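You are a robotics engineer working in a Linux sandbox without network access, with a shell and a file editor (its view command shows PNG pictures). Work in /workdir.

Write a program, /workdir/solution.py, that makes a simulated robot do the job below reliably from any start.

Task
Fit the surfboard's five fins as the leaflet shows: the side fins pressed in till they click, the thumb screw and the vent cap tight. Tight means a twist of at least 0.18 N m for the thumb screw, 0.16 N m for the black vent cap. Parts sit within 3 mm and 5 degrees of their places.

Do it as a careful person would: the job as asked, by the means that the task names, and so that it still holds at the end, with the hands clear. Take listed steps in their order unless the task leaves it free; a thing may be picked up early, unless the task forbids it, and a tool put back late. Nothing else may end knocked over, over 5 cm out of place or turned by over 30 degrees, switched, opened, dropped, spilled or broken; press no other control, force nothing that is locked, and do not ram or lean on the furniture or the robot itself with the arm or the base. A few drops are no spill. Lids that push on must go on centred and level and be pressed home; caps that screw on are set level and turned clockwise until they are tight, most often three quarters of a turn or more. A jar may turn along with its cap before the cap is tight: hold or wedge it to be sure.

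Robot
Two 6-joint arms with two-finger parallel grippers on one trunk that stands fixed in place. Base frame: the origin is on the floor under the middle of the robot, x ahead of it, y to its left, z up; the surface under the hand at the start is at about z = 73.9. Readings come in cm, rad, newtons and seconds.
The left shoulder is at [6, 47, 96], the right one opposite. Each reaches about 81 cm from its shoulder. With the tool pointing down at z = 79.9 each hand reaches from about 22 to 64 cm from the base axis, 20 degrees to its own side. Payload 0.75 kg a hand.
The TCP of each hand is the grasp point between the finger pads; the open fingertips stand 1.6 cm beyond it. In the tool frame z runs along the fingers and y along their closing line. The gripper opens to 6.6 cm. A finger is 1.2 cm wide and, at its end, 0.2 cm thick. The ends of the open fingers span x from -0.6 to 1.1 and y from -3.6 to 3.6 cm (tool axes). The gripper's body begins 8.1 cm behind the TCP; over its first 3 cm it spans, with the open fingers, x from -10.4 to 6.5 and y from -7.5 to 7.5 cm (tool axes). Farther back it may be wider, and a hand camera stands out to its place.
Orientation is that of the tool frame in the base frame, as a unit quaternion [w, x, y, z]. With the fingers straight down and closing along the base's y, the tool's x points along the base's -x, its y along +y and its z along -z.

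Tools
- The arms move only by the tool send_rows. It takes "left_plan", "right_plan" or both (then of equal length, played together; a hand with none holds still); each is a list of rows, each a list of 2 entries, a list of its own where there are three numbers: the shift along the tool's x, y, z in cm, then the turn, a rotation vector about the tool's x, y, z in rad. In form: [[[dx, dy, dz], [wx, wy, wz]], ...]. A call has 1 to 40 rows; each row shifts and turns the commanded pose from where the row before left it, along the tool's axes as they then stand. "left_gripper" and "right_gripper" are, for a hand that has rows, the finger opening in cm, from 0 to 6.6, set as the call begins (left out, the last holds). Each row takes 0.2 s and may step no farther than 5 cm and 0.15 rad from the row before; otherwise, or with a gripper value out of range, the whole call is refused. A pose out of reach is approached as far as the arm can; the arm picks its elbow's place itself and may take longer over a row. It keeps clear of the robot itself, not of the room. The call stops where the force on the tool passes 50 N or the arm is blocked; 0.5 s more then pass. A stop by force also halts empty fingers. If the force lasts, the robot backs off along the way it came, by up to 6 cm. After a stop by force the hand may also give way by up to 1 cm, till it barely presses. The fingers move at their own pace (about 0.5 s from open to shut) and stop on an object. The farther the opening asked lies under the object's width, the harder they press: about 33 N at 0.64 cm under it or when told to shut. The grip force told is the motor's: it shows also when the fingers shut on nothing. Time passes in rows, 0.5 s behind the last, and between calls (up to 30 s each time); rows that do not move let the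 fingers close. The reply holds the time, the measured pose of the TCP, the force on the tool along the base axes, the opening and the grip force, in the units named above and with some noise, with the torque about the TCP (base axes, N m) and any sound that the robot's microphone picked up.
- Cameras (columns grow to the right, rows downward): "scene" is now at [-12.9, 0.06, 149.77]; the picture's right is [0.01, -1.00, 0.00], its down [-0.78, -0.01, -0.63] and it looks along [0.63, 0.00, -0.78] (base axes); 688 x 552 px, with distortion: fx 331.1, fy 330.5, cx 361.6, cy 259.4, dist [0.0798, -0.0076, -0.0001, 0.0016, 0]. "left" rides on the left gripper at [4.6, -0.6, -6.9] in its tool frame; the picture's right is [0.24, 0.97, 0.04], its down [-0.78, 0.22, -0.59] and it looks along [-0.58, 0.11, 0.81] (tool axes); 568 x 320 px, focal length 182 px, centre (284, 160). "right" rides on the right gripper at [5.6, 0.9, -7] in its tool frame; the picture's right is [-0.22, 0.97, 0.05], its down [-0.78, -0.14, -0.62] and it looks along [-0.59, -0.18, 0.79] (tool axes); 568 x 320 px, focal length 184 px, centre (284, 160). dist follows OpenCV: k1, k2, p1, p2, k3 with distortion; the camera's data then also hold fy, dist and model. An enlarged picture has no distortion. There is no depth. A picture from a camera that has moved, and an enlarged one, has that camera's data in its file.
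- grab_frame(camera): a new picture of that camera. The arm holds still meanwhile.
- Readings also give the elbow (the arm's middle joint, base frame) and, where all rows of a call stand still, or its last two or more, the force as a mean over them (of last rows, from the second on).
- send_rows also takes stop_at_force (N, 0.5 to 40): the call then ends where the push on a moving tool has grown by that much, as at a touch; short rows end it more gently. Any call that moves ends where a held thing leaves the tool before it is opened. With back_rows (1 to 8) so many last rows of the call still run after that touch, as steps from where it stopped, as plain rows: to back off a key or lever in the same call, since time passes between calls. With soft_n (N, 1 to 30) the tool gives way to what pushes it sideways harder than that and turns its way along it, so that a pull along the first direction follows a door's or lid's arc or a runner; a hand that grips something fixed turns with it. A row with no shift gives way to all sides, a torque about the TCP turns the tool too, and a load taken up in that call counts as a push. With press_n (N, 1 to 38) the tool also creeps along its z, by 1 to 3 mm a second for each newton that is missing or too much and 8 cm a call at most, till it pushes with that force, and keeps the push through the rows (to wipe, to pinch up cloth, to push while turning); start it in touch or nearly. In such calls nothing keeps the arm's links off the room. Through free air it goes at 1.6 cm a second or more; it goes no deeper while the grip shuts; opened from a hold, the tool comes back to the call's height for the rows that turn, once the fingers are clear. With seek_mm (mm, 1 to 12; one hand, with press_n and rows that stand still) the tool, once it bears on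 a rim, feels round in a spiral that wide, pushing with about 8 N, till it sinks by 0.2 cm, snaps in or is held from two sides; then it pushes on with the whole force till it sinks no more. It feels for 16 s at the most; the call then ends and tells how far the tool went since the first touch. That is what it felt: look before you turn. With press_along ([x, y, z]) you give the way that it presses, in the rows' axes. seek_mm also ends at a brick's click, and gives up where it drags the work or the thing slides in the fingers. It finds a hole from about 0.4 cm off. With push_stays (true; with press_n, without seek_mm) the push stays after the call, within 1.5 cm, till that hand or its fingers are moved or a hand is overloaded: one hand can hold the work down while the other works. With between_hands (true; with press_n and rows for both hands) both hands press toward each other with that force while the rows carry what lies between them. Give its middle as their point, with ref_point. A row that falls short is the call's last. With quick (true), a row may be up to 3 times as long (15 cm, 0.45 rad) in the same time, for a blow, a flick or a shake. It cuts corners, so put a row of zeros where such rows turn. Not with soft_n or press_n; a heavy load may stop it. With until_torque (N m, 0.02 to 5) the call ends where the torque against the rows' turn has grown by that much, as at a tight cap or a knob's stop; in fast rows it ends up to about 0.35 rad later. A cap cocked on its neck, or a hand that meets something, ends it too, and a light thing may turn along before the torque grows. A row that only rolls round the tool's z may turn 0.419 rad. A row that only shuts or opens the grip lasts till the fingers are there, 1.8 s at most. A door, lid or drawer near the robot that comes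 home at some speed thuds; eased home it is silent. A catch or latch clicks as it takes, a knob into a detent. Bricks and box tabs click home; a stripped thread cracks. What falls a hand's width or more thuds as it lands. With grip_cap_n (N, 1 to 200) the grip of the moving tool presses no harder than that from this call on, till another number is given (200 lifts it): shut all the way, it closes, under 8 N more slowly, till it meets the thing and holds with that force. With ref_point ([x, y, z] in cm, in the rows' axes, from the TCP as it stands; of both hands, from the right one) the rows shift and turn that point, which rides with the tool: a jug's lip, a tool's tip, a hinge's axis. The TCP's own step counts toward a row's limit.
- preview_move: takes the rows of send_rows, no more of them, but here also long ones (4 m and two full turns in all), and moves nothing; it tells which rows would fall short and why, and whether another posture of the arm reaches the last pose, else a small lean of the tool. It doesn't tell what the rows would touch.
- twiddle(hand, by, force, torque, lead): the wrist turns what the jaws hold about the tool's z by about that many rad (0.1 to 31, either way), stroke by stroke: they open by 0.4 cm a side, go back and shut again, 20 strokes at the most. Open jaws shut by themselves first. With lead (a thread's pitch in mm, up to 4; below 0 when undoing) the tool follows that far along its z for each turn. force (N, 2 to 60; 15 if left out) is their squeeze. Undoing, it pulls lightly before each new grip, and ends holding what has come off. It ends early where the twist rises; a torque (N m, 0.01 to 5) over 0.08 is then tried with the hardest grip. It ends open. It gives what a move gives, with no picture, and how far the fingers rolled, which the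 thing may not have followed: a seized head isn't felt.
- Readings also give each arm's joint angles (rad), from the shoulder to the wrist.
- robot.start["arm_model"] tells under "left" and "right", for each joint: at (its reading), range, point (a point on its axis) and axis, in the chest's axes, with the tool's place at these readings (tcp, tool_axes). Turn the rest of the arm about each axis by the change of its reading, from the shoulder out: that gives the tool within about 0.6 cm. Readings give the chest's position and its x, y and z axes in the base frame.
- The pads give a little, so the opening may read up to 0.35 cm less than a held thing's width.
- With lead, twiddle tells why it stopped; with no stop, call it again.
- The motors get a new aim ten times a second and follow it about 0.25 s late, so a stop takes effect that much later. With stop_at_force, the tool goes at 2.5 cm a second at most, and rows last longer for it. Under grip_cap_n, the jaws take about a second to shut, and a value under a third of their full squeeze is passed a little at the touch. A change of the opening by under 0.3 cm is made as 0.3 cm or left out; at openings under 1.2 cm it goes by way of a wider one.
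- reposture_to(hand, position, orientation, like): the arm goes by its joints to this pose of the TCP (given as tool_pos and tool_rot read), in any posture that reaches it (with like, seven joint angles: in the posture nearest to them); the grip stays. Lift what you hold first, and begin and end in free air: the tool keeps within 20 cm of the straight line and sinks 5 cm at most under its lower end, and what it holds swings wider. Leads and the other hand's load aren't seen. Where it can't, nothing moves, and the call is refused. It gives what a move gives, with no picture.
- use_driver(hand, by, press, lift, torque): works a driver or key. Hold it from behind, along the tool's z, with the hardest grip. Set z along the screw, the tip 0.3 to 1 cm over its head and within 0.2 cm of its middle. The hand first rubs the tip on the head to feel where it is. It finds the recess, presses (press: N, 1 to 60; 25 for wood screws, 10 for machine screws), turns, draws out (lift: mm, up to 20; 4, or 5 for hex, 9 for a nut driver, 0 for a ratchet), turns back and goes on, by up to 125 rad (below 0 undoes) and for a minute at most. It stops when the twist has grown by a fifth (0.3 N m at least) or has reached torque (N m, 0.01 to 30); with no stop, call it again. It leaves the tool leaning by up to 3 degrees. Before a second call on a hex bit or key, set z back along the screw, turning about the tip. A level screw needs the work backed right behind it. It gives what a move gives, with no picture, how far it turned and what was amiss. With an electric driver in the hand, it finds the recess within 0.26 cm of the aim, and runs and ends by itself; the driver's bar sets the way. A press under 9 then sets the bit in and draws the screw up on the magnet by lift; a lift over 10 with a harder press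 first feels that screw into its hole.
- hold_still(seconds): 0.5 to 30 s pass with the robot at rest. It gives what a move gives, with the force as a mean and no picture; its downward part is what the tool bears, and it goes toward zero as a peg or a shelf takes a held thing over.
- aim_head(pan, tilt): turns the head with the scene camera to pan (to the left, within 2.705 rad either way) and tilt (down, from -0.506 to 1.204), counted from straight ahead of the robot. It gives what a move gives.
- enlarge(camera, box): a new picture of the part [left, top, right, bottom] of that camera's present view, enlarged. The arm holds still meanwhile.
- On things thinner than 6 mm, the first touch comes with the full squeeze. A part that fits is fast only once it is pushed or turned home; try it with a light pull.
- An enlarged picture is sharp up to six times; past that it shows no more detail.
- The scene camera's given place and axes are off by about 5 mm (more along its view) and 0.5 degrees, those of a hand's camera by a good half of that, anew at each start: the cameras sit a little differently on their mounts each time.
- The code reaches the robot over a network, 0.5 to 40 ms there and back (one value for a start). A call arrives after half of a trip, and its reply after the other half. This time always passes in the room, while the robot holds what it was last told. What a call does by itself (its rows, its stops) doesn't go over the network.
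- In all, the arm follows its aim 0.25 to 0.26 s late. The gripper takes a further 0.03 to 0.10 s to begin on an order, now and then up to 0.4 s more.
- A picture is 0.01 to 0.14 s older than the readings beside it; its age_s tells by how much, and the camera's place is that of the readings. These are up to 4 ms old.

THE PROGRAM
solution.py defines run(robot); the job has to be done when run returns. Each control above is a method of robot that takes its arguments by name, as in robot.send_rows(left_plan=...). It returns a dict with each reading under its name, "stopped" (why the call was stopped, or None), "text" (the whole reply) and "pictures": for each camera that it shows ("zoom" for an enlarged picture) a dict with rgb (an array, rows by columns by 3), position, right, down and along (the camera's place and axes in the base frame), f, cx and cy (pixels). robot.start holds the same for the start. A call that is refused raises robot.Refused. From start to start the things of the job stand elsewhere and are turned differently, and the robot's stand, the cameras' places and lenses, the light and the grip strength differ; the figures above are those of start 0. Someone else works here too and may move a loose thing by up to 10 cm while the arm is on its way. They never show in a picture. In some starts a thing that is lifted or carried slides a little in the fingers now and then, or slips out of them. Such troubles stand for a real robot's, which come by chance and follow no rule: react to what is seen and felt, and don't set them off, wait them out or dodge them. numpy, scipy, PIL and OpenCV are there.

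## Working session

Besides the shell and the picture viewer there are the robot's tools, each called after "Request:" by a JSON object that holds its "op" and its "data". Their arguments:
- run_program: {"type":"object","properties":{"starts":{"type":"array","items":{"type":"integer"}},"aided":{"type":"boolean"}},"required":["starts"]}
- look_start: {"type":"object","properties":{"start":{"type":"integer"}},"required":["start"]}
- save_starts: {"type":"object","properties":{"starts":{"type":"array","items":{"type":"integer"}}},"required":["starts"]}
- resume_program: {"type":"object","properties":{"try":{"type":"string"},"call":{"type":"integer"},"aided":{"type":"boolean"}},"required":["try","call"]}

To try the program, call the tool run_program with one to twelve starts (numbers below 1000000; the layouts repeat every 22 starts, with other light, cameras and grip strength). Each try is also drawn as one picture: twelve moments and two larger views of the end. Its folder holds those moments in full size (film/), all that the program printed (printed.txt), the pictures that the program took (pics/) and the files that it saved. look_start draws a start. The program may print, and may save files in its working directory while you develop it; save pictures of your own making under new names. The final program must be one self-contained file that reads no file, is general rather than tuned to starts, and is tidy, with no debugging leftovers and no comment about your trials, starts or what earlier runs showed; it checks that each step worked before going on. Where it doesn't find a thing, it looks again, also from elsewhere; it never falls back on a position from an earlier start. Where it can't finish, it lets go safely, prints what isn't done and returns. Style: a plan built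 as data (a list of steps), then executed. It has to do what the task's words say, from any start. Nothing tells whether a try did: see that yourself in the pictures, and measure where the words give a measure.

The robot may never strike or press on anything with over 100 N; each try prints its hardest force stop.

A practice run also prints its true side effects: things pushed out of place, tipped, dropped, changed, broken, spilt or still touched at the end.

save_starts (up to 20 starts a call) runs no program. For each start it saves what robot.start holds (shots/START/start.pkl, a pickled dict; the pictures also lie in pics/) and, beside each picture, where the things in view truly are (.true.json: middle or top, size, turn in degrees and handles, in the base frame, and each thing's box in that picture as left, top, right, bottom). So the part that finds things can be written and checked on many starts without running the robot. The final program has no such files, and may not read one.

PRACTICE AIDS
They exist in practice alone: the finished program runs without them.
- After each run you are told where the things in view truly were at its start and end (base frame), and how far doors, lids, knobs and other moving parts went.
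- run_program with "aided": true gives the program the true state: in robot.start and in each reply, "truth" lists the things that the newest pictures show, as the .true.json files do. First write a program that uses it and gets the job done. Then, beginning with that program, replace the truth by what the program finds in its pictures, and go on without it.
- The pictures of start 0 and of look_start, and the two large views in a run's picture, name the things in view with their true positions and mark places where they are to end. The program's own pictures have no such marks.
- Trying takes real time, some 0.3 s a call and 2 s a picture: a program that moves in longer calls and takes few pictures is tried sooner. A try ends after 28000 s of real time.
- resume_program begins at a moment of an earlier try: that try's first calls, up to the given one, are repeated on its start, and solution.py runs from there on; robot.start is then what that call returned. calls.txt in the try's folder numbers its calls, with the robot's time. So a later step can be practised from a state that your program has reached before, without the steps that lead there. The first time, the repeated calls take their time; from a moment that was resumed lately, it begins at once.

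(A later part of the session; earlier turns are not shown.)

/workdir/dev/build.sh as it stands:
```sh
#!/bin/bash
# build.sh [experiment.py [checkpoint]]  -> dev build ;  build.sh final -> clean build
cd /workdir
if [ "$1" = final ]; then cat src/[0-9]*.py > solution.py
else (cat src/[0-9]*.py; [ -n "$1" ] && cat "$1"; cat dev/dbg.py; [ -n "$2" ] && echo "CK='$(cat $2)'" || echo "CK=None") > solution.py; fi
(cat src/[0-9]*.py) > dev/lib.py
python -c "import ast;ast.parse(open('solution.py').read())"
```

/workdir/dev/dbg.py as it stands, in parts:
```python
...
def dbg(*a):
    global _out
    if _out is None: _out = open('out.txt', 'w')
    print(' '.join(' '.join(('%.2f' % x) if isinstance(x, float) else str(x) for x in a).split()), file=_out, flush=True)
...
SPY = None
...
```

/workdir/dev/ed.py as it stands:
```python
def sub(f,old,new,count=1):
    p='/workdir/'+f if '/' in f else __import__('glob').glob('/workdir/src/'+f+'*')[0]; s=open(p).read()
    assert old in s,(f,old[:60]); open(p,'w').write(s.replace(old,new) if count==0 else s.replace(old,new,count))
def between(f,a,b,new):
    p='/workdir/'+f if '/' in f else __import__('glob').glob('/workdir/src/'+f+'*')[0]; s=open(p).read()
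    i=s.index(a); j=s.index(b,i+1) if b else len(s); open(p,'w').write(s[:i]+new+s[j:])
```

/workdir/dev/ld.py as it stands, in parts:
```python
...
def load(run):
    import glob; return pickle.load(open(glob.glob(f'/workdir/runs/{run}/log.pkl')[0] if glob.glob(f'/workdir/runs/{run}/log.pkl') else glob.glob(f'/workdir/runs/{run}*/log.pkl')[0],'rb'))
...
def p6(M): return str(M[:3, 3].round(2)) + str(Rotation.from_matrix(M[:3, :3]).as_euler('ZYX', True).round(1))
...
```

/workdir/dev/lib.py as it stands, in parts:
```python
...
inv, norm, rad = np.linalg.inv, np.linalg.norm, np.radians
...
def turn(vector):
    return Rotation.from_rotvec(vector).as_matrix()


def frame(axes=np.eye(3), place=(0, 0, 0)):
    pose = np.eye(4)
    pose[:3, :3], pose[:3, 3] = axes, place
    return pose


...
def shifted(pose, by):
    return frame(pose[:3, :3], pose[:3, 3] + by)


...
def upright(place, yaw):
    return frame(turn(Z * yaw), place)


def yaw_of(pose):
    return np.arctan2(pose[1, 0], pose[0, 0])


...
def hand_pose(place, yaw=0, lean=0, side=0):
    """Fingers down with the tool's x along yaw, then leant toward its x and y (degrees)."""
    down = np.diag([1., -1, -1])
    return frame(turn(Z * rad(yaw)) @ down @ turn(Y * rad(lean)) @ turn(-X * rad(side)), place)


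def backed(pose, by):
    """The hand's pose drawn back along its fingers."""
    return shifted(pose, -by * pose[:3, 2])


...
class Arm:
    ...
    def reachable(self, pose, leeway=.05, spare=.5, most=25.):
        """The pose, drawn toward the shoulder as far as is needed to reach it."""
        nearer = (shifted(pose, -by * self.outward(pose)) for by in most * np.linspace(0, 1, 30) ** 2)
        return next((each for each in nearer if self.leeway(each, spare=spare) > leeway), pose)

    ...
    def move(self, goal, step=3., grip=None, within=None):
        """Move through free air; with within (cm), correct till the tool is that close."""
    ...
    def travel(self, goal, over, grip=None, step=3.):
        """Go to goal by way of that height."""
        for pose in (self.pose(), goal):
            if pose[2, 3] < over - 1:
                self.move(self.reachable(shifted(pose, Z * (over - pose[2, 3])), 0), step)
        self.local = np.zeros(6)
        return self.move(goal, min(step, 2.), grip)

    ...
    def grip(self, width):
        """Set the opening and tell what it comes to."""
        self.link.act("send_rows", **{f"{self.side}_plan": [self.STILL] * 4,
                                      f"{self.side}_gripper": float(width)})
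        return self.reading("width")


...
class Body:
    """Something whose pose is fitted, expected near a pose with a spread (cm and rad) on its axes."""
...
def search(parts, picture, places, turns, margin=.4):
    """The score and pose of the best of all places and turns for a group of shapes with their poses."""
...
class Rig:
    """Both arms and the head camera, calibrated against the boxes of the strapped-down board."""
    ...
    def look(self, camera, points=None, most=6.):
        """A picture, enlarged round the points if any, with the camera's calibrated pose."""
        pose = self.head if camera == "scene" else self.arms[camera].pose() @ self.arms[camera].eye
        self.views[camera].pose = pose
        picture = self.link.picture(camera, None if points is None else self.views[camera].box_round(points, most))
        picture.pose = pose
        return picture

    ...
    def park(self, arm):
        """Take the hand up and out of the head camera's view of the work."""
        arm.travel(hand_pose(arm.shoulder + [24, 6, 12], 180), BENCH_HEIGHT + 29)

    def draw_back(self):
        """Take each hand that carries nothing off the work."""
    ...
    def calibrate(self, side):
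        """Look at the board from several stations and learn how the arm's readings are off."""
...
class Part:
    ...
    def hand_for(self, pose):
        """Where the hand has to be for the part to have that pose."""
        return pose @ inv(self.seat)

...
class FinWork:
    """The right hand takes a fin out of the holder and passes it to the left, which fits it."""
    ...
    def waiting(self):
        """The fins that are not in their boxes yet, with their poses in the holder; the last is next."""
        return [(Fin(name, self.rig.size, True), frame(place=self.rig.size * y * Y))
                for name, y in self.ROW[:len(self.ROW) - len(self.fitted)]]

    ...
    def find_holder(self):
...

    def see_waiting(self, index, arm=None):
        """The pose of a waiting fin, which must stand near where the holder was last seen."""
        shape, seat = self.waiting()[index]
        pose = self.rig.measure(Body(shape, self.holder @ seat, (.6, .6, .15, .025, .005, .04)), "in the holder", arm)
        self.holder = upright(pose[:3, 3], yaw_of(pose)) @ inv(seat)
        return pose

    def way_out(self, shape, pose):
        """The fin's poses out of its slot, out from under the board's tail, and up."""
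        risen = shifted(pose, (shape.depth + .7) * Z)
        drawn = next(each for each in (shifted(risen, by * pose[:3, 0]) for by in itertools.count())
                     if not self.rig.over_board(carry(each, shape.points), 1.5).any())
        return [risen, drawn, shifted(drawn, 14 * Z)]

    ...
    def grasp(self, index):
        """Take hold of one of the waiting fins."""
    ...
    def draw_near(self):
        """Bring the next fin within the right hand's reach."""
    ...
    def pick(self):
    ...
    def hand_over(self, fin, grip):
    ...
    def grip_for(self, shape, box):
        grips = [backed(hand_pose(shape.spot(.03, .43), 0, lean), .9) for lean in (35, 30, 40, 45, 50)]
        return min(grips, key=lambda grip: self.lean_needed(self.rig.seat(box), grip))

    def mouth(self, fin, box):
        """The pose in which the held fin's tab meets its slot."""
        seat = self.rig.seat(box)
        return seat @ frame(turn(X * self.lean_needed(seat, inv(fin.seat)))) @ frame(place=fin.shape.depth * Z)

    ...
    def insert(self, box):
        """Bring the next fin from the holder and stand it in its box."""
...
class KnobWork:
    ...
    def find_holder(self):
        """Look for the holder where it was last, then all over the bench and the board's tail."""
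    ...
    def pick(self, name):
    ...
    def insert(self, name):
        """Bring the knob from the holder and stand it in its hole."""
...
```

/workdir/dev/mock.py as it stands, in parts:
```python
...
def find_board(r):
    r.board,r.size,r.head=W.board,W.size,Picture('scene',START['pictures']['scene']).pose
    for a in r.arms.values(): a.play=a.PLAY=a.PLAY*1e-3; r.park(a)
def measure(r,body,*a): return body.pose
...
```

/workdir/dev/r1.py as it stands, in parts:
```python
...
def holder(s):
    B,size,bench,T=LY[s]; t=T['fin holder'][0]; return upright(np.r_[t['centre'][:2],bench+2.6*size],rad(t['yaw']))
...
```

```bash
cd /workdir && sed -n '/set the red/,$p' runs/033_start35/out.txt | cut -c1-260; echo; sed -n '/set the far rear/,$p' runs/033_start37/out.txt | cut -c1-220; cat dev/show.py; cat dev/ld.py; cat dev/t7.py
```

```text
STEP #51 set the red centre fin in
take #68 orange right [-4.12 -0.01 8.75][180. 55.1 179.9] 0.51
take #89 red right [-5.31 0.05 10.26][-179.4 55. -179.5] 0.71
drawn 1.00
#92 send_rows ['stopped in row 5 (right hand): the held thing left the tool; the commanded pose is now the measured one']
TROUBLE #92 something has slipped out of the right hand ['insert', 'pick', 'move', 'follow', 'drive']
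final centre False False
TROUBLE #104 the red fin is not to be seen in the holder ['insert', 'insert', 'pick', 'draw_near', 'see_waiting', 'measure']
final centre False False
TROUBLE #115 the red fin is not to be seen in the holder ['insert', 'insert', 'pick', 'draw_near', 'see_waiting', 'measure']
final centre False False
TROUBLE #126 the red fin is not to be seen in the holder ['insert', 'insert', 'pick', 'draw_near', 'see_waiting', 'measure']
GAVE UP
cpu 12.02

STEP #693 set the far rear fin in
take #709 yellow right [-3.47 -0.15 6.95][179.8 55. 179.6] 0.52
drawn 0.00
held #716 yellow slid [-0.02 -0.01 0.07][ 0.1 -3.2 0.3] local [0.08 0.03 0.04] 1 [0.8 0.7] [0.8 0.7]
held #723 yellow slid [ 0.02 -0.05 0.02][-0.3 -0.4 -0.2] local [0.02 0.13 0.09] 1 [0.68 0.8 ] [0.68 0.8 ]
take #730 yellow left [-2.57 0. 3.22][ -0.2 -45. -180. ] 0.56
#736 send_rows ['heard: thud', 'stopped in row 6 (left hand): the held thing left the tool; the commanded pose is now the measured one']
TROUBLE #736 something has slipped out of the left hand ['insert', 'g', 'set_in', 'travel', 'move', 'follow', 'drive']
final far rear False False
TROUBLE #748 the yellow fin is not to be seen in the holder ['insert', 'insert', 'pick', 'draw_near', 'see_waiting', 'measure']
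final far rear False False
TROUBLE #759 the yellow fin is not to be seen in the holder ['insert', 'insert', 'pick', 'draw_near', 'see_waiting', 'measure']
final far rear False False
TROUBLE #770 the yellow fin is not to be seen in the holder ['insert', 'insert', 'pick', 'draw_near', 'see_waiting', 'measure']
GAVE UP
cpu 25.94
from ld import *
import sys
# show.py run cols scale fit-indices...   (no indices: list the fits)
L=load(sys.argv[1]); F=L['fits']
def shape(b):
    if b[0]=='Boxes': return Boxes(b[2])
    if b[0]=='Block': return Block(b[2])
    if b[0]=='Knob': return Knob(b[1],b[2])
    return Fin(b[1].strip('!'),b[2],'!' in b[1])
if __name__=='__main__':
  if len(sys.argv)<4:
    lo,hi=map(int,sys.argv[2].split('-')) if len(sys.argv)>2 else (0,9999)
    for i,f in enumerate(F):
        if lo<=f['n']<=hi: print(i,'#%d'%f['n'],[p[1][0] for p in f['pics']],[(b[1] or b[0],{k[0]:round(float(v),2) for k,v in b[6].items()}) for b in f['bodies']])
  else:
    ims=[]
    for a in sys.argv[4:]:
        if a[0]=='#': p=pic(L,int(a[1:])); im=p.rgb.astype(np.uint8); cv2.putText(im,a,(3,16),0,.6,(255,0,255),2); ims.append(im); continue
        first=a.endswith('s'); i=int(a.rstrip('s')); f=F[i]
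        for n,cam,before,after in f['pics']:
            im=draw(pic(L,n,before if first else after),[Body(shape(b),b[3] if first else b[4]) for b in f['bodies']],f['reaches'][0 if first else -1]); cv2.putText(im,'%s #%d'%(a,n),(3,16),0,.6,(255,0,255),2); ims.append(im)
    save('a.png',ims,int(sys.argv[2]),float(sys.argv[3]))
from lib import *
import pickle
np.set_printoptions(precision=3,suppress=True,linewidth=220)
def load(run):
    import glob; return pickle.load(open(glob.glob(f'/workdir/runs/{run}/log.pkl')[0] if glob.glob(f'/workdir/runs/{run}/log.pkl') else glob.glob(f'/workdir/runs/{run}*/log.pkl')[0],'rb'))
def pic(L,n,pose=None):
    name,kw,r=L['log'][n-1]
    d=dict(list(r['pictures'].values())[0]); d['rgb']=cv2.imdecode(d['rgb'],1)
    p=Picture(kw['camera'],d); p.n=n
    if pose is not None: p.pose=pose
    return p
def g6(v): return str(np.asarray(v[:3]).round(2)) + str(np.degrees(v[3:]).round(1))
def p6(M): return str(M[:3, 3].round(2)) + str(Rotation.from_matrix(M[:3, :3]).as_euler('ZYX', True).round(1))
def save(name,ims,cols=2,sc=1):
    ims=[np.nan_to_num(i).clip(0,255).astype(np.uint8) for i in ims]
    H=max(i.shape[0] for i in ims);W=max(i.shape[1] for i in ims)
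    ims=[cv2.copyMakeBorder(i,0,H-i.shape[0],0,W-i.shape[1],0) for i in ims]
    while len(ims)%cols: ims.append(ims[0]*0)
    im=np.vstack([np.hstack(ims[i:i+cols]) for i in range(0,len(ims),cols)])[...,::-1]
    if sc!=1: im=cv2.resize(im,None,fx=sc,fy=sc,interpolation=cv2.INTER_AREA)
    cv2.imwrite('/workdir/pics/'+name,im)
def draw(p,bodies,reach=None,sc=1):
    im=cv2.resize(p.rgb,None,fx=sc,fy=sc,interpolation=cv2.INTER_CUBIC).clip(0,255).astype(np.uint8)
    for b in bodies:
        pts,n=b.shape.outline(carry(inv(b.pose),p.pose[:3,3])); W=carry(b.pose,pts)
        ok=np.ones(len(W),bool)
        if reach: ok=find_edges(p,W,n@b.pose[:3,:3].T,reach,b.shape.fitting)[0]
        for u,o in zip(np.clip(p.project(W),-99,9999),ok): cv2.circle(im,tuple((((u+.5)*sc-.5)*16).astype(int)),14,(0,255,0) if o else (0,0,255),-1,cv2.LINE_AA,4)
    return im
from ld import *
import sys,re
L=load(sys.argv[1]); lo,hi=map(int,sys.argv[2].split('-')); s=''
for n in range(lo,hi):
    name,kw,rep=L['log'][n-1]
    if name=='send_rows': s+=' | %.2f:%d'%(rep['left_joint angles'][6],100*rep['left_ft_torque'][2]+.5)+('S' if rep['stopped'] else '')
    if name=='hold_still': s+=' %d'%(100*rep['left_ft_torque'][2]+.5)
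print(s)
```

```bash
cd /workdir && sed -n '/set the far front/,$p' runs/033_start38/out.txt | cut -c1-180 | head -75
```

```text
STEP #996 set the far front fin in
take #1011 orange right [-4.18 -0.01 8.94][179.4 54.7 179.7] 0.54
drawn 0.00
held #1018 orange slid [-0.05 -0.02 0.13][-0. -0.1 0.5] local [0.04 0.03 0.05] 1 [0.84 0.76] [0.84 0.76]
held #1023 orange slid [ 0.01 -0. -0.01][ 0. -0. 0.] local [0.04 0.08 0.02] 27 [0.74 0.58] [0.74 0.58]
take #1029 orange left [-2.91 -0.04 4.37][ -0.1 -35.1 -179.6] 0.57
held #1037 orange slid [-0.08 0.11 0.38][ 0.2 -0.3 0.2] local [-0.08 -0.16 -0.03] 1 [0.91 0.44] [0.91 0.44]
held #1045 orange slid [ 0.06 -0.04 -0.2 ][-0.3 0. -0. ] local [-0.18 -0.17 -0.14] 1 [0.91 0.41] [0.91 0.41]
#1057 f 0 [ 0.11 -0.04 0.12][-0.1 -0.1 0.4] F [12 -1 -1]
#1058 f 0 [ 0.1 -0.06 -0.11][-0.3 -0.1 0.4] F [-4 1 3]
#1059 f 0 [ 0.11 -0.04 -0.1 ][-0.2 -0.2 0.4] F [-9 0 0]
#1060 f 2.50 [ 0.1 -0.04 -0.1 ][-0.2 -0.3 -0.1] F [-2 0 3]
#1061 f 5.00 [ 0.17 -0.05 -0.12][-0.5 -0.2 0.2] F [-5 1 7]
sink orange False 0.12
#1062 f 0 [ 0.1 -0. 0.18][ 0. -0.1 0.3] F [11 -1 -1]
#1069 f 0 [-0.02 0.02] [-0. 0.19 0.39][ 0.3 -0.2 -0.1] F [-5 1 0]
#1070 f 2.50 [-0.02 0.02] [-0.1 0.21 -0.16][0.3 0.2 0. ] F [-10 1 -1]
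#1071 f 2.50 [-0.02 0.02] [ 0. 0.08 -0.31][ 0.1 0. -0.1] F [4 0 6]
#1072 f 2.50 [-0.02 0.02] [-0.01 0.06 -0.29][ 0. -0.2 -0.3] F [10 -1 3]
#1073 f 5.00 [-0.02 0.02] [-0.08 -0.24 -0.56][-0.2 -0.1 -0.4] F [-8 1 5]
sink orange True 0.56
in far front tilt 0.00
#1074 f 0 [-0.06 -0.19 -0.55][ 0. 0. -0.2] F [-9 0 0]
#1075 f 2.50 [-0.03 -0.55 -0.82][-0.4 -0.1 -0.3] F [ 8 -1 9]
#1076 f 2.50 [-0.05 -0.49 -0.8 ][-0.4 -0.2 -0.3] F [11 -2 2]
#1077 f 5.00 [ 0.02 -0.28 -0.8 ][-0.6 -0.3 -0.3] F [ 6 -1 10]
sink orange False 0.80
#1078 f 5 [ 0.02 -0.27 -0.8 ][-0.6 -0.3 -0.3] F [ 3 -1 9]
#1079 f 10 [ 0.01 -0.25 -0.82][-0.4 -0. -0.3] F [-7 -1 12]
#1080 f 15 [-0.06 -0.24 -0.81][-0.3 -0.1 -0.4] F [ 8 -2 11]
#1081 f 20 [-0. -0.25 -0.86][-0.4 0.1 -0.2] F [-6 -1 20]
STEP #1085 press the far front fin till it clicks
top 0 [0.01 0.09 0.51] [-6.6, 2.2, -1.5]
top 0 [0.1 0.03 0.38] [7.9, -2.3, 1.1]
top 1 [0.08 0.03 0.37] [3.2, -0.7, 2.2]
top 2 [0.08 0.06 0.34] [-8.8, 2.4, 1.7]
top 5 [0.05 0.06 0.32] [-0.5, 0.1, 3.8]
top 10 [0.15 0.06 0.26] [2.9, -0.9, 18.0]
top 15 [-0.06 0.06 0.27] [3.4, -0.3, 14.0]
top 20 [-0.12 0.08 0.23] [2.8, -0.7, 19.1]
top 25 [0.04 0.07 0.19] [-2.3, 1.4, 26.8]
top 30 [-0.12 0.06 0.19] [4.7, -1.4, 31.3]
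top 35 [-0.16 0.06 0.11] [-5.6, 1.8, 39.9]
final far front [-0.73 -0.03 1.04][ 0.8 10. -0.5] False
top 0 [-0.07 -0.03 0.94] [-4.4, 0.9, 0.4]
top 0 [ 0. -0.02 1.1 ] [-8.3, 4.1, -1.3]
top 1 [ 0.01 -0.03 1.14] [-3.8, 2.3, -0.6]
top 2 [-0.01 -0.07 0.89] [-8.3, 3.1, -3.0]
top 5 [-0.13 -0.08 0.36] [4.1, -2.4, 1.6]
top 10 [-0.22 0.01 0.24] [6.9, -1.1, 9.9]
top 15 [ 0.05 -0. 0.21] [4.3, -2.2, 19.2]
top 20 [-0.25 0.02 0.19] [-0.3, 0.1, 16.1]
top 25 [-0.11 0.01 0.15] [-2.4, 1.1, 26.2]
top 30 [-0.05 0.02 0.11] [-4.9, 1.2, 37.8]
#1122 send_rows ['stops so far: 1, the hardest at 50 N', 'stopped in row 3 (left hand): the force on the tool passed its limit at 50 N (the readings are from after the stop); the c
TROUBLE #1122 the left arm has met something ['press_home', '_press', 'press_on_top', 'bb', 'bear', 'follow', 'drive']
#1123 send_rows ['stops so far: 1, the hardest at 50 N']
#1124 send_rows ['stops so far: 1, the hardest at 50 N']
#1125 send_rows ['stops so far: 1, the hardest at 50 N']
#1126 send_rows ['stops so far: 1, the hardest at 50 N']
#1127 send_rows ['stops so far: 1, the hardest at 50 N']
#1128 send_rows ['stops so far: 1, the hardest at 50 N']
#1129 send_rows ['stops so far: 1, the hardest at 50 N']
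#1130 send_rows ['stops so far: 1, the hardest at 50 N']
#1131 send_rows ['stops so far: 1, the hardest at 50 N']
#1132 send_rows ['stops so far: 1, the hardest at 50 N']
#1133 send_rows ['stops so far: 1, the hardest at 50 N']
#1134 send_rows ['stops so far: 1, the hardest at 50 N']
#1135 send_rows ['stops so far: 1, the hardest at 50 N']
#1136 send_rows ['stops so far: 1, the hardest at 50 N']
#1137 send_rows ['stops so far: 1, the hardest at 50 N']
#1138 send_rows ['stops so far: 1, the hardest at 50 N']
#1139 send_rows ['stops so far: 1, the hardest at 50 N']
top 0 [ 0.05 -0.08 1.13] [11.4, -3.9, 1.4]
#1140 send_rows ['stops so far: 1, the hardest at 50 N']
```

```bash
cd /workdir/dev && python show.py 033_start37 730-750; python show.py 033_start35 92-104; python show.py 033_start38 1030-1110 | tail -4; grep -E 'STEP|TROUBLE' ../runs/033_start32/out.txt | tail -5; python - <<'E'
from ld import *
for run,ns,side,nm in (('033_start37',range(731,738),'left','yellow'),('033_start35',range(89,94),'right','red')):
    L=load(run)
    for n in ns:
        name,kw,rep=L['log'][n-1]; print(n,len(kw.get(side+'_plan',[])),rep[side+'_tool_pos'],rep[side+'_width'],rep['clock'])
    print([t for t in L['log'][ns[-1]+10][2].get('truth') or [] if nm in t['name']])
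E
```

```text
168 #746 ['s'] [('orange!', {'s': 0.68}), ('Boxes', {'s': 0.03})]
169 #747 ['s'] [('yellow!', {'s': 0.13}), ('Boxes', {'s': 0.0})]
170 #748 ['s'] [('yellow!', {'s': 0.03}), ('Boxes', {'s': 0.37})]
44 #102 ['s'] [('orange!', {'s': 0.8}), ('Boxes', {'s': 0.0})]
45 #103 ['s'] [('red!', {'s': 0.42}), ('Boxes', {'s': 0.0})]
46 #104 ['s'] [('red!', {'s': 0.0}), ('Boxes', {'s': 0.56})]
268 #1037 ['s', 'l'] [('orange', {'s': 0.91, 'l': 0.44}), ('Boxes', {'s': 0.21, 'l': 0.22})]
269 #1045 ['s', 'l'] [('orange', {'s': 0.91, 'l': 0.41}), ('Boxes', {'s': 0.2, 'l': 0.27})]
270 #1107 ['s'] [('orange!', {'s': 0.83}), ('Boxes', {'s': 0.22})]
STEP #1003 set the near front fin in
TROUBLE #1012 the orange fin is not to be seen in the holder ['insert', 'insert', 'pick', 'grasp', 'see_waiting', 'measure']
TROUBLE #1029 the orange fin is not to be seen in the holder ['insert', 'insert', 'pick', 'grasp', 'see_waiting', 'measure']
TROUBLE #1046 the orange fin is not to be seen in the holder ['insert', 'insert', 'pick', 'grasp', 'see_waiting', 'measure']
TROUBLE #1063 the orange fin is not to be seen in the holder ['insert', 'insert', 'pick', 'grasp', 'see_waiting', 'measure']
731 0 [37.69, 6.17, 95.8] 0.56 1187.4
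732 0 [37.69, 6.17, 95.8] 0.56 1189.3
733 0 [37.69, 6.16, 95.8] 0.56 1192.5
734 4 [37.65, 6.02, 102.66] 0.56 1193.8
735 13 [62.88, 22.17, 102.77] 0.56 1197.1
736 9 [64.58, 21.94, 93.77] 0.0 1199.0
737 3 [64.57, 21.94, 93.79] 0.0 1200.2
[{'name': 'yellow fin', 'centre': [50.1, -8.9, 80.0], 'size': [9.9, 0.6, 9.5], 'yaw': -102.0, 'tilt': 0, 'foot_top_z': [75.3, 84.8]}, {'name': 'yellow fin', 'centre': [62.9, 15.4, 86.6], 'size': [9.9, 0.6, 9.5], 'yaw': -102.0, 'tilt': 75, 'foot_top_z': [80.6, 92.6]}]
89 4 [60.74, -14.3, 85.78] 0.71 117.9
90 8 [60.7, -14.23, 87.74] 0.71 120.0
91 2 [60.83, -15.44, 88.06] 0.71 120.9
92 9 [60.97, -15.25, 96.0] 0.0 122.9
93 0 [60.97, -15.25, 96.0] 0.0 124.1
[{'name': 'red centre fin', 'centre': [60.8, -10.0, 82.2], 'size': [18.9, 1.7, 13.9], 'yaw': -89.0, 'tilt': 7, 'foot_top_z': [74.2, 90.2]}]
```

```bash
cd /workdir/dev && python show.py 033_start37 2 .7 '#748' '#745' && cp ../pics/a.png ../pics/b.png && python show.py 033_start35 2 .7 '#101' 45 && cp ../pics/a.png ../pics/c.png && python show.py 033_start38 2 .8 269 270 '#1037'
```

```text
(no output)
```

View /workdir/pics/b.png

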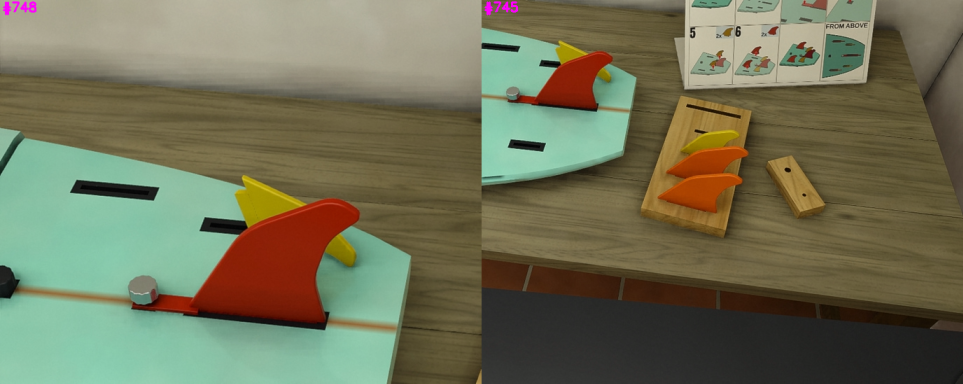

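View /workdir/pics/c.png

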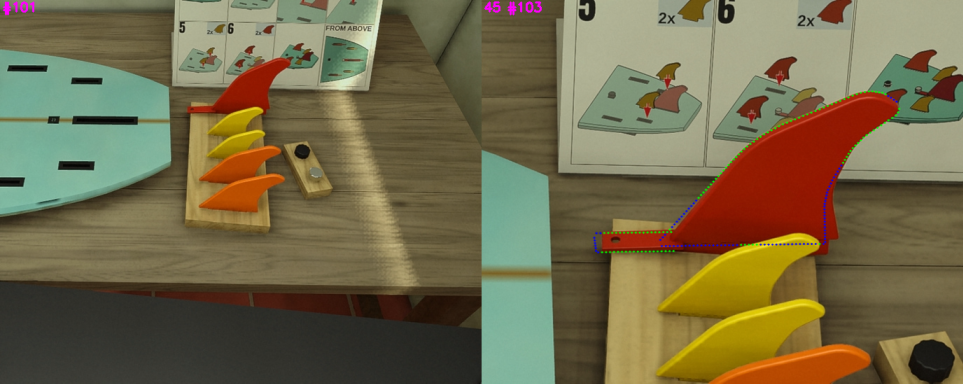

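View /workdir/pics/a.png

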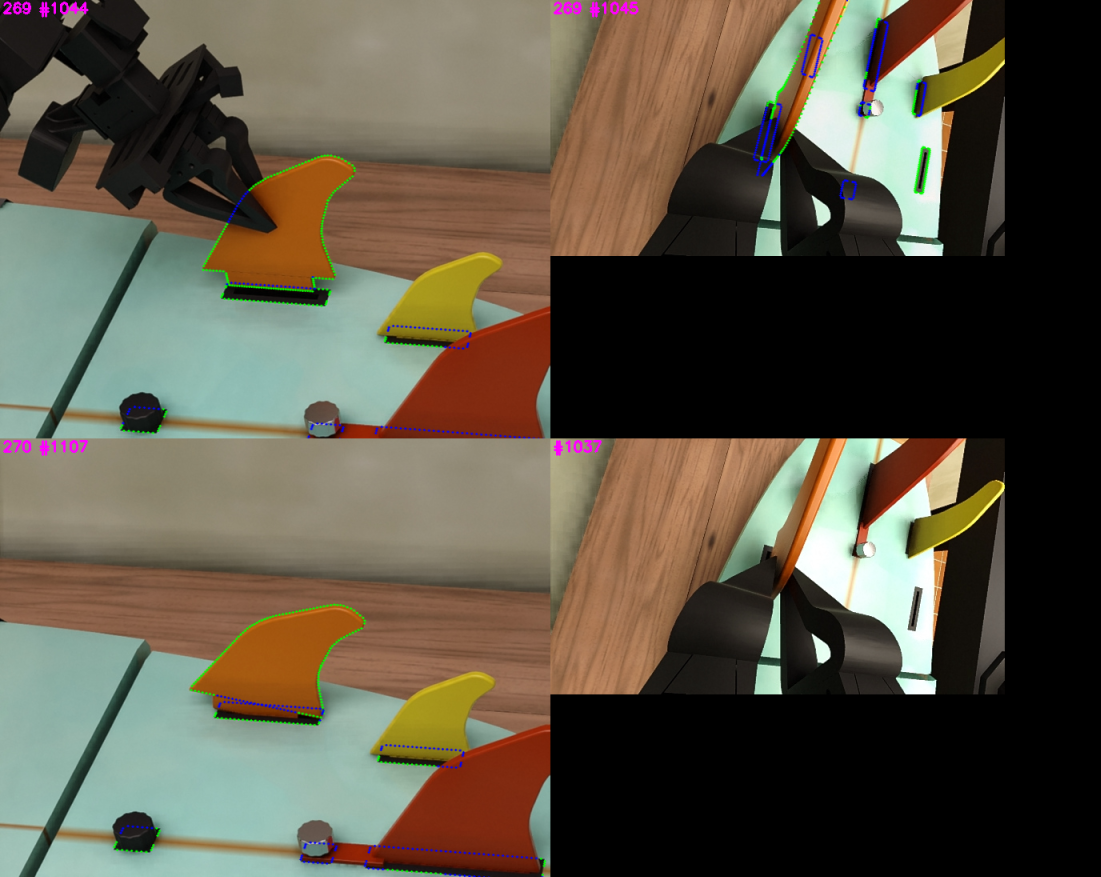

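```bash
cd /workdir && for d in runs/*; do if grep -q "left the tool" $d/out.txt 2>/dev/null; then echo "$d: $(grep -E 'STEP|left the tool' $d/out.txt | grep -B1 'left the tool' | cut -c1-110 | tr '\n' '|')"; fi; done; ls runs | sed 's/_start/ /' | awk '{a[$1]=a[$1]" "$2} END{for(k in a) print k":"a[k]}' | sort | tr '\n' ';'; echo; grep -H "^held" runs/0{19,20,33}*/out.txt | python -c "
import sys,re
for l in sys.stdin:
    m=re.search(r'slid \[(.*?)\]\[(.*?)\]',l)
    if not m: continue
    a=[float(x) for x in m[1].split()];b=[float(x) for x in m[2].split()]
    if max(map(abs,a))>.33 or max(map(abs,b))>4: print(l[5:110].replace('/out.txt',''))
"; cd dev; python show.py 033_start32 1003-1012; python show.py 033_start32 2 .7 $(python show.py 033_start32 1003-1012 | tail -2 | head -1 | cut -d' ' -f1)
```

```text
runs/017_start2: STEP #171 screw the thumb screw tight|#261 send_rows ['stopped in row 1 (left hand): the held thing left the tool; the commanded pose is now the mea|
runs/019_start12: STEP #162 screw the thumb screw tight|#322 send_rows ['stops so far: 1, the hardest at 50 N', 'stopped in row 1 (left hand): the held thing left the|
runs/019_start2: STEP #195 screw the thumb screw tight|#224 send_rows ['stopped in row 4 (left hand): the held thing left the tool; the commanded pose is now the mea|
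runs/019_start7: STEP #117 bring the screw holder within reach|#136 send_rows ['stopped in row 6 (right hand): the held thing left the tool; the commanded pose is now the me|
runs/020_start19: STEP #121 bring the screw holder within reach|#177 send_rows ['stopped in row 7 (right hand): the held thing left the tool; the commanded pose is now the me|
runs/033_start35: STEP #51 set the red centre fin in|#92 send_rows ['stopped in row 5 (right hand): the held thing left the tool; the commanded pose is now the mea|
runs/033_start37: STEP #693 set the far rear fin in|#736 send_rows ['heard: thud', 'stopped in row 6 (left hand): the held thing left the tool; the commanded pose|
002: 1;004: 0;005: 0 1 10 2 3 4 5 6 7 8 9;006: 11 12 13 14 15 16 17 18 19 20 21;007: 0 13 6;008: 3;009: 3;010: 15;011: 0;012: 15;013: 15;014: 15;015: 15;016: 15;017: 1 2 3 4;018: 12 14 18 2 20 3 4 5 6 7 8 9;019: 12 2 20 3 4 5 6 7;020: 0 1 11 12 14 18 19 2 21 5 7 9;021: 5;022: 5;023: 5;024: 5;025: 5;026: 5;027: 5;028: 5;029: 5;030: 5;031: 5;032: 12;033: 11 12 25 26 28 30 32 35 37 38 39 5;
033_start12:held #1143 yellow slid [ 0.38 0.19 -0.1 ][-0.1 0.4 0.4] local [-0.12 -0.02 0.03] 1 [0
033_start28:held #921 orange slid [-0.41 0.11 0.1 ][ 0.3 -0.2 -0.7] local [-0.11 0.17 -0.05] 1 [0
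033_start28:held #1010 orange slid [ 0.7 0.17 -0.25][ 0.2 -0.4 0.6] local [0.01 0.09 0.09] 1 [0.8
033_start30:held #72 red slid [ 0.13 0.18 -0.06][-0.9 -4.6 0. ] local [-0.18 0.05 0.06] 1 [0.84 0
033_start30:held #147 screw holder slid [0.21 0.05 0.38][ 0.1 -3. -0.1] local [0.12 0.03 0.08] 27
033_start32:held #89 red slid [ 0.7 -0.17 -0.33][-1.2 -4.7 -0.7] local [ 0.03 -0.06 0.05] 1 [0.85
033_start32:held #97 red slid [-0.27 0.37 0.17][0.5 0.4 0.2] local [-0.25 0.07 0.22] 1 [0.78 0.4 
033_start32:held #801 yellow slid [ 0.45 -0.09 -0.18][-0.5 0. -0.3] local [-0.04 -0.08 0.08] 1 [0
033_start32:held #875 yellow slid [ 0.34 -0.01 -0.21][-0.4 0.3 -0.4] local [-0.05 -0.04 0.05] 1 [
033_start32:held #937 orange slid [ 0.12 0.12 -0.03][-0.5 -4.2 -0.5] local [-0.11 -0.05 0.09] 1 [
033_start38:held #854 screw holder slid [ 0.42 -0.13 0.46][0.2 2.4 0.2] local [0.02 0.05 0.14] 27
033_start38:held #888 yellow slid [-0.04 0.01 0.21][ 0.1 -4.2 0.5] local [0.04 0.01 0.04] 1 [0.85
033_start38:held #1037 orange slid [-0.08 0.11 0.38][ 0.2 -0.3 0.2] local [-0.08 -0.16 -0.03] 1 [
033_start5:held #757 yellow slid [-0.31 -0. 0.38][ 0.1 -1.7 0.1] local [ 0.01 -0.07 -0.07] 1 [0.8
181 #1003 ['s'] [('orange!', {'s': 0.85}), ('Boxes', {'s': 0.17})]
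182 #1005 ['s'] [('orange!', {'s': 0.94}), ('Boxes', {'s': 0.0})]
183 #1006 ['s'] [('orange!', {'s': 0.94}), ('Boxes', {'s': 0.0})]
184 #1007 ['s'] [('orange!', {'s': 0.94}), ('Boxes', {'s': 0.0})]
185 #1011 ['s', 'r'] [('orange!', {'s': 0.35, 'r': 0.2}), ('Boxes', {'s': 0.0, 'r': 0.0})]
186 #1012 ['s'] [('orange!', {'s': 0.12}), ('Boxes', {'s': 0.33})]
```

View /workdir/pics/a.png

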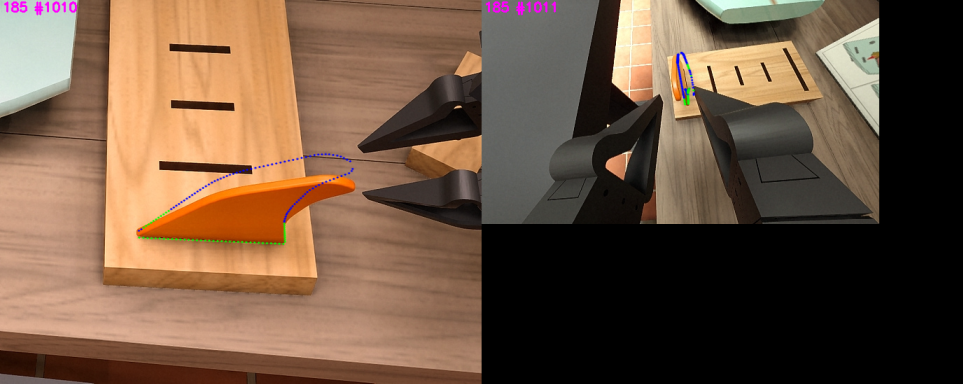

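```bash
cd /workdir/dev && python - <<'E'
from ld import *
L=load('033_start32')
for i in range(182,186):
    b=L['fits'][i]['bodies'][0]; print(p6(b[3]),p6(b[4]),b[6])
print([t for t in L['log'][1006][2]['truth'] if 'orange' in t['name']])
import glob
for d in sorted(glob.glob('../runs/033*')):
    L=load(d.split('/')[-1]); s=[]
    for f in L['fits']:
        b=f['bodies'][0]
        if b[1]=='orange!' and len(f['pics'])==1 and b[5][0]==.6: s.append('%.1f'%Rotation.from_matrix(b[4][:3,:3]).as_euler('ZYX',True)[2])
    print(d[-7:],*s, open(d+'/out.txt').read().split('size')[1].split('\n')[0][:7],[t['size'] for t in L['start']['truth'] if 'fin holder' in t['name']])
E
```

```text
[33.01 -7.13 76.58][-94.   0.   0.] [34.11 -7.28 76.62][-88.2  -0.4  10. ] {'scene': np.float64(0.9440559440559441)}
[34.11 -7.28 76.62][-88.2   0.    0. ] [34.12 -7.26 76.62][-87.9   0.   10. ] {'scene': np.float64(0.9440559440559441)}
[34.12 -7.26 76.62][-87.9   0.    0. ] [34.12 -7.25 76.62][-87.9   0.1  10. ] {'scene': np.float64(0.9440559440559441)}
[34.12 -7.25 76.62][-87.9   0.    0. ] [34.09 -7.29 76.62][-86.9  -0.    2.4] {'scene': np.float64(0.34965034965034963), 'right': np.float64(0.20279720279720279)}
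[{'name': 'orange fin', 'centre': [32.6, -8.6, 81.3], 'size': [13.9, 0.7, 12.9], 'yaw': -87.0, 'tilt': 11, 'foot_top_z': [74.9, 87.7]}, {'name': 'orange fin', 'centre': [67.7, 34.4, 88.0], 'size': [13.9, 0.7, 12.9], 'yaw': -89.0, 'tilt': 0, 'foot_top_z': [81.5, 94.4]}]
start11 -1.3 -1.0 -1.0 -1.1 -1.0 -1.0 -1.0 -1.0 -1.1 -1.3 -0.9 -0.9 -0.9  97.56  [[14.6, 29.2, 2.5]]
start12 -1.4 -1.3 -1.3 -1.3 -1.5 -1.5 -1.4 -1.3 -1.2 -1.4 -1.4  94.84  [[14.3, 28.5, 2.5]]
start25 -1.6 -1.5 -1.5 -1.5 -1.5 -1.6 -0.5 -0.4 -1.3 -1.1 -1.1  101.23 [[15.1, 30.3, 2.6]]
start26 -1.3 -1.2 -0.8 -0.8 -0.8 -0.8 -0.8 -0.8 -1.8 -1.7 -0.8 -0.7 -0.7  101.91 [[15.3, 30.5, 2.6]]
start28 -1.4 -1.4 10.0 10.0 10.0 10.0 4.6 10.0 4.6 10.0 -0.9 -1.0 10.0 10.0 10.0 10.0 10.0 10.0  105.16 [[15.8, 31.7, 2.7]]
start30 -1.6 -1.6 -1.6 -1.7 -1.6 -1.7 -0.5 -0.4 -1.3 -1.4 -1.3  102.69 [[15.5, 30.9, 2.7]]
start32 -1.6 -1.4 9.9 9.9 9.9 9.9 9.9 9.9 -1.6 -1.6 10.0 10.0 10.0 10.0 10.0 10.0 10.0 10.0 10.0 10.0 10.0 10.0  103.54 [[15.6, 31.1, 2.7]]
start35 -1.7 -1.7 -1.4 -1.4 -1.3 -1.3  93.38  [[14.0, 27.9, 2.4]]
start37 -1.9 -2.0 -2.0 -2.1 -1.9 -1.9 -1.9  96.41  [[14.5, 29.1, 2.5]]
start38 -1.6 -1.6 -1.6 -1.6 -1.6 -1.5 -0.7 -0.6  95.77  [[14.4, 28.8, 2.5]]
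start39 -1.6 -1.6 -1.6 -1.6 -1.6 -1.6 -0.6 -0.5 -1.4 -1.3 -1.3  97.41  [[14.6, 29.3, 2.5]]
_start5 -0.2 -0.2 -0.2 -0.2 -0.2 -0.2 -0.1 0.1 -0.1 0.0 0.0  96.65  [[14.5, 28.9, 2.5]]
```

```bash
cd /workdir && cp -r src src_033 && cd dev && python - <<'E'
from ed import *
between('50','    def see_waiting(','    def way_out(','''    def see_waiting(self, index, arm=None):
        """The pose of a waiting fin, which must stand or lean near where the holder was last seen."""
        shape, seat = self.waiting()[index]
        body = Body(shape, self.holder @ seat, (.6, .6, .15, .04, .005, .04))
        leaning = [body.pose @ frame(turn(lean * X)) for lean in (.17, -.17)]
        pose = self.rig.measure(body, "in the holder", arm, guesses=leaning)
        self.holder = upright(np.r_[pose[:2, 3], self.holder[2, 3]], yaw_of(pose)) @ inv(seat)
        return pose

''')
sub('50','risen = shifted(pose, (shape.depth + .7) * Z)','risen = upright(pose[:3, 3] + (shape.depth + .7) * Z, yaw_of(pose))')
E
cat > e8.py <<'E'

def run(robot):
    r=Rig(robot); w=FinWork(r); r.find_board(); r.calibrate('left'); r.calibrate('right')
    rng=np.random.default_rng(int(abs(robot.start['left_tool_pos'][0])*1e4)); out=[]; real={}
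    for box in ("centre","far rear", "near rear", "far front", "near front"):
        mode='fit' if box=='centre' and rng.random()<.45 else rng.choice(['lift','descent']); shape=w.waiting()[-1][0]
        try:
            if mode=='fit': w.insert(box); r.park(r.left); real[box]=1; continue
            if mode=='lift':
                w.find_holder(); w.draw_near(); fin=w.grasp(-1); arm=fin.arm
                risen,drawn,high=map(fin.hand_for,w.way_out(fin.shape,fin.pose)); arm.move(risen,.4,within=.3); arm.move(drawn,1.); h=rng.uniform(2,7); arm.move(shifted(drawn,h*Z),2.)
            else:
                fin=w.pick(); w.hand_over(fin,w.grip_for(shape,box)); arm=fin.arm; hand=fin.hand_for(w.mouth(fin,box)); h=rng.uniform(4,8); arm.travel(shifted(hand,h*Z),hand[2,3]+15*r.size)
            last=fin.pose; arm.grip(2.); r.carried=None; r.draw_back()
            around=last[:3,3]*[1,1,0]+[0,0,r.bench+9]+np.array(list(itertools.product((-16,16),(-18,18),(-6,8))))
            pics=[r.look('scene',around)]
            T=min((t for t in SPY.truth if shape.name in t['name']),key=lambda t:norm(t['centre'][:2]-last[:2,3])); c=np.array(T['centre'])
            box8=c+np.array(list(itertools.product((-9,9),repeat=3))); pics.append(r.look('scene',box8))
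            for a in r.arms.values():
                d=c-a.shoulder; hand=hand_pose(c,np.degrees(np.arctan2(d[1],d[0])),40); hand=a.reachable(backed(hand,(r.bench+28-c[2])/.766))
                a.move(hand,grip=6.6); pics.append(r.look(a.side,box8)); r.park(a)
            out.append(dict(box=box,mode=mode,h=h,name=shape.name,last=last,truth=T,pics=[(p.n,p.pose) for p in pics],board=r.board,size=r.size,holder=w.holder,real=list(real)))
            dbg('DROP',box,mode,h,'moved',c-last[:3,3]*[1,1,0]-r.bench*Z,'at',c[:2],'yaw',T['yaw']-np.degrees(yaw_of(last)),'tilt',T['tilt'])
        except Trouble as t: dbg('TROUBLE',box,t); r.draw_back()
        w.fitted[box]=shape
        _pk.dump(out,open('drops.pkl','wb'))
E
cd .. && dev/build.sh dev/e8.py; for s in 12 25 26 28 5; do grep -h stroke runs/033_start$s/out.txt | python -c "
import sys,re
o=[]
for l in sys.stdin:
    v=[int(x) for x in l.split(' h ')[1].split()[1:]]
    o.append('%s'%l.split()[1]+(':%dx%d/%d'%(len(v),sum(v)/len(v),max(v)) if v else ''))
print(*o)"; done
```

```text
5.71 5.73 5.73 5.71 5.72 3.67:7x6/9 0.30:17x7/11 1.24:60x15/26 0.90:48x18/25 0.85:41x19/27 1.22:60x19/29 1.23:60x22/29 1.03:45x21/30 1.37:60x21/31 0.04:2x19/21 5.71 5.72 5.74 2.34:60x26/41 1.14:60x30/46
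5.72 5.73 5.73 5.72 5.72 5.69:30x15/23 1.00:60x28/36 0.45:31x34/41 5.73 5.71 5.73 5.66:5x23/37 0.04:45x44/52
5.73 5.71 5.72 5.73 5.71 3.27:60x18/32 0.61:46x34/43 5.72 5.72 5.72 3.72:50x36/51
5.73 5.72 5.71 5.71 5.71 3.93:60x18/33 0.99:60x31/40 0.15:10x34/39 5.73 5.72 5.72 4.44:50x38/51
5.72 5.72 5.72 5.71 5.72 5.70 1.82:60x17/28 0.83:60x32/40 0.02:2x32/38 5.72 5.73 5.72 4.64:50x35/53
```

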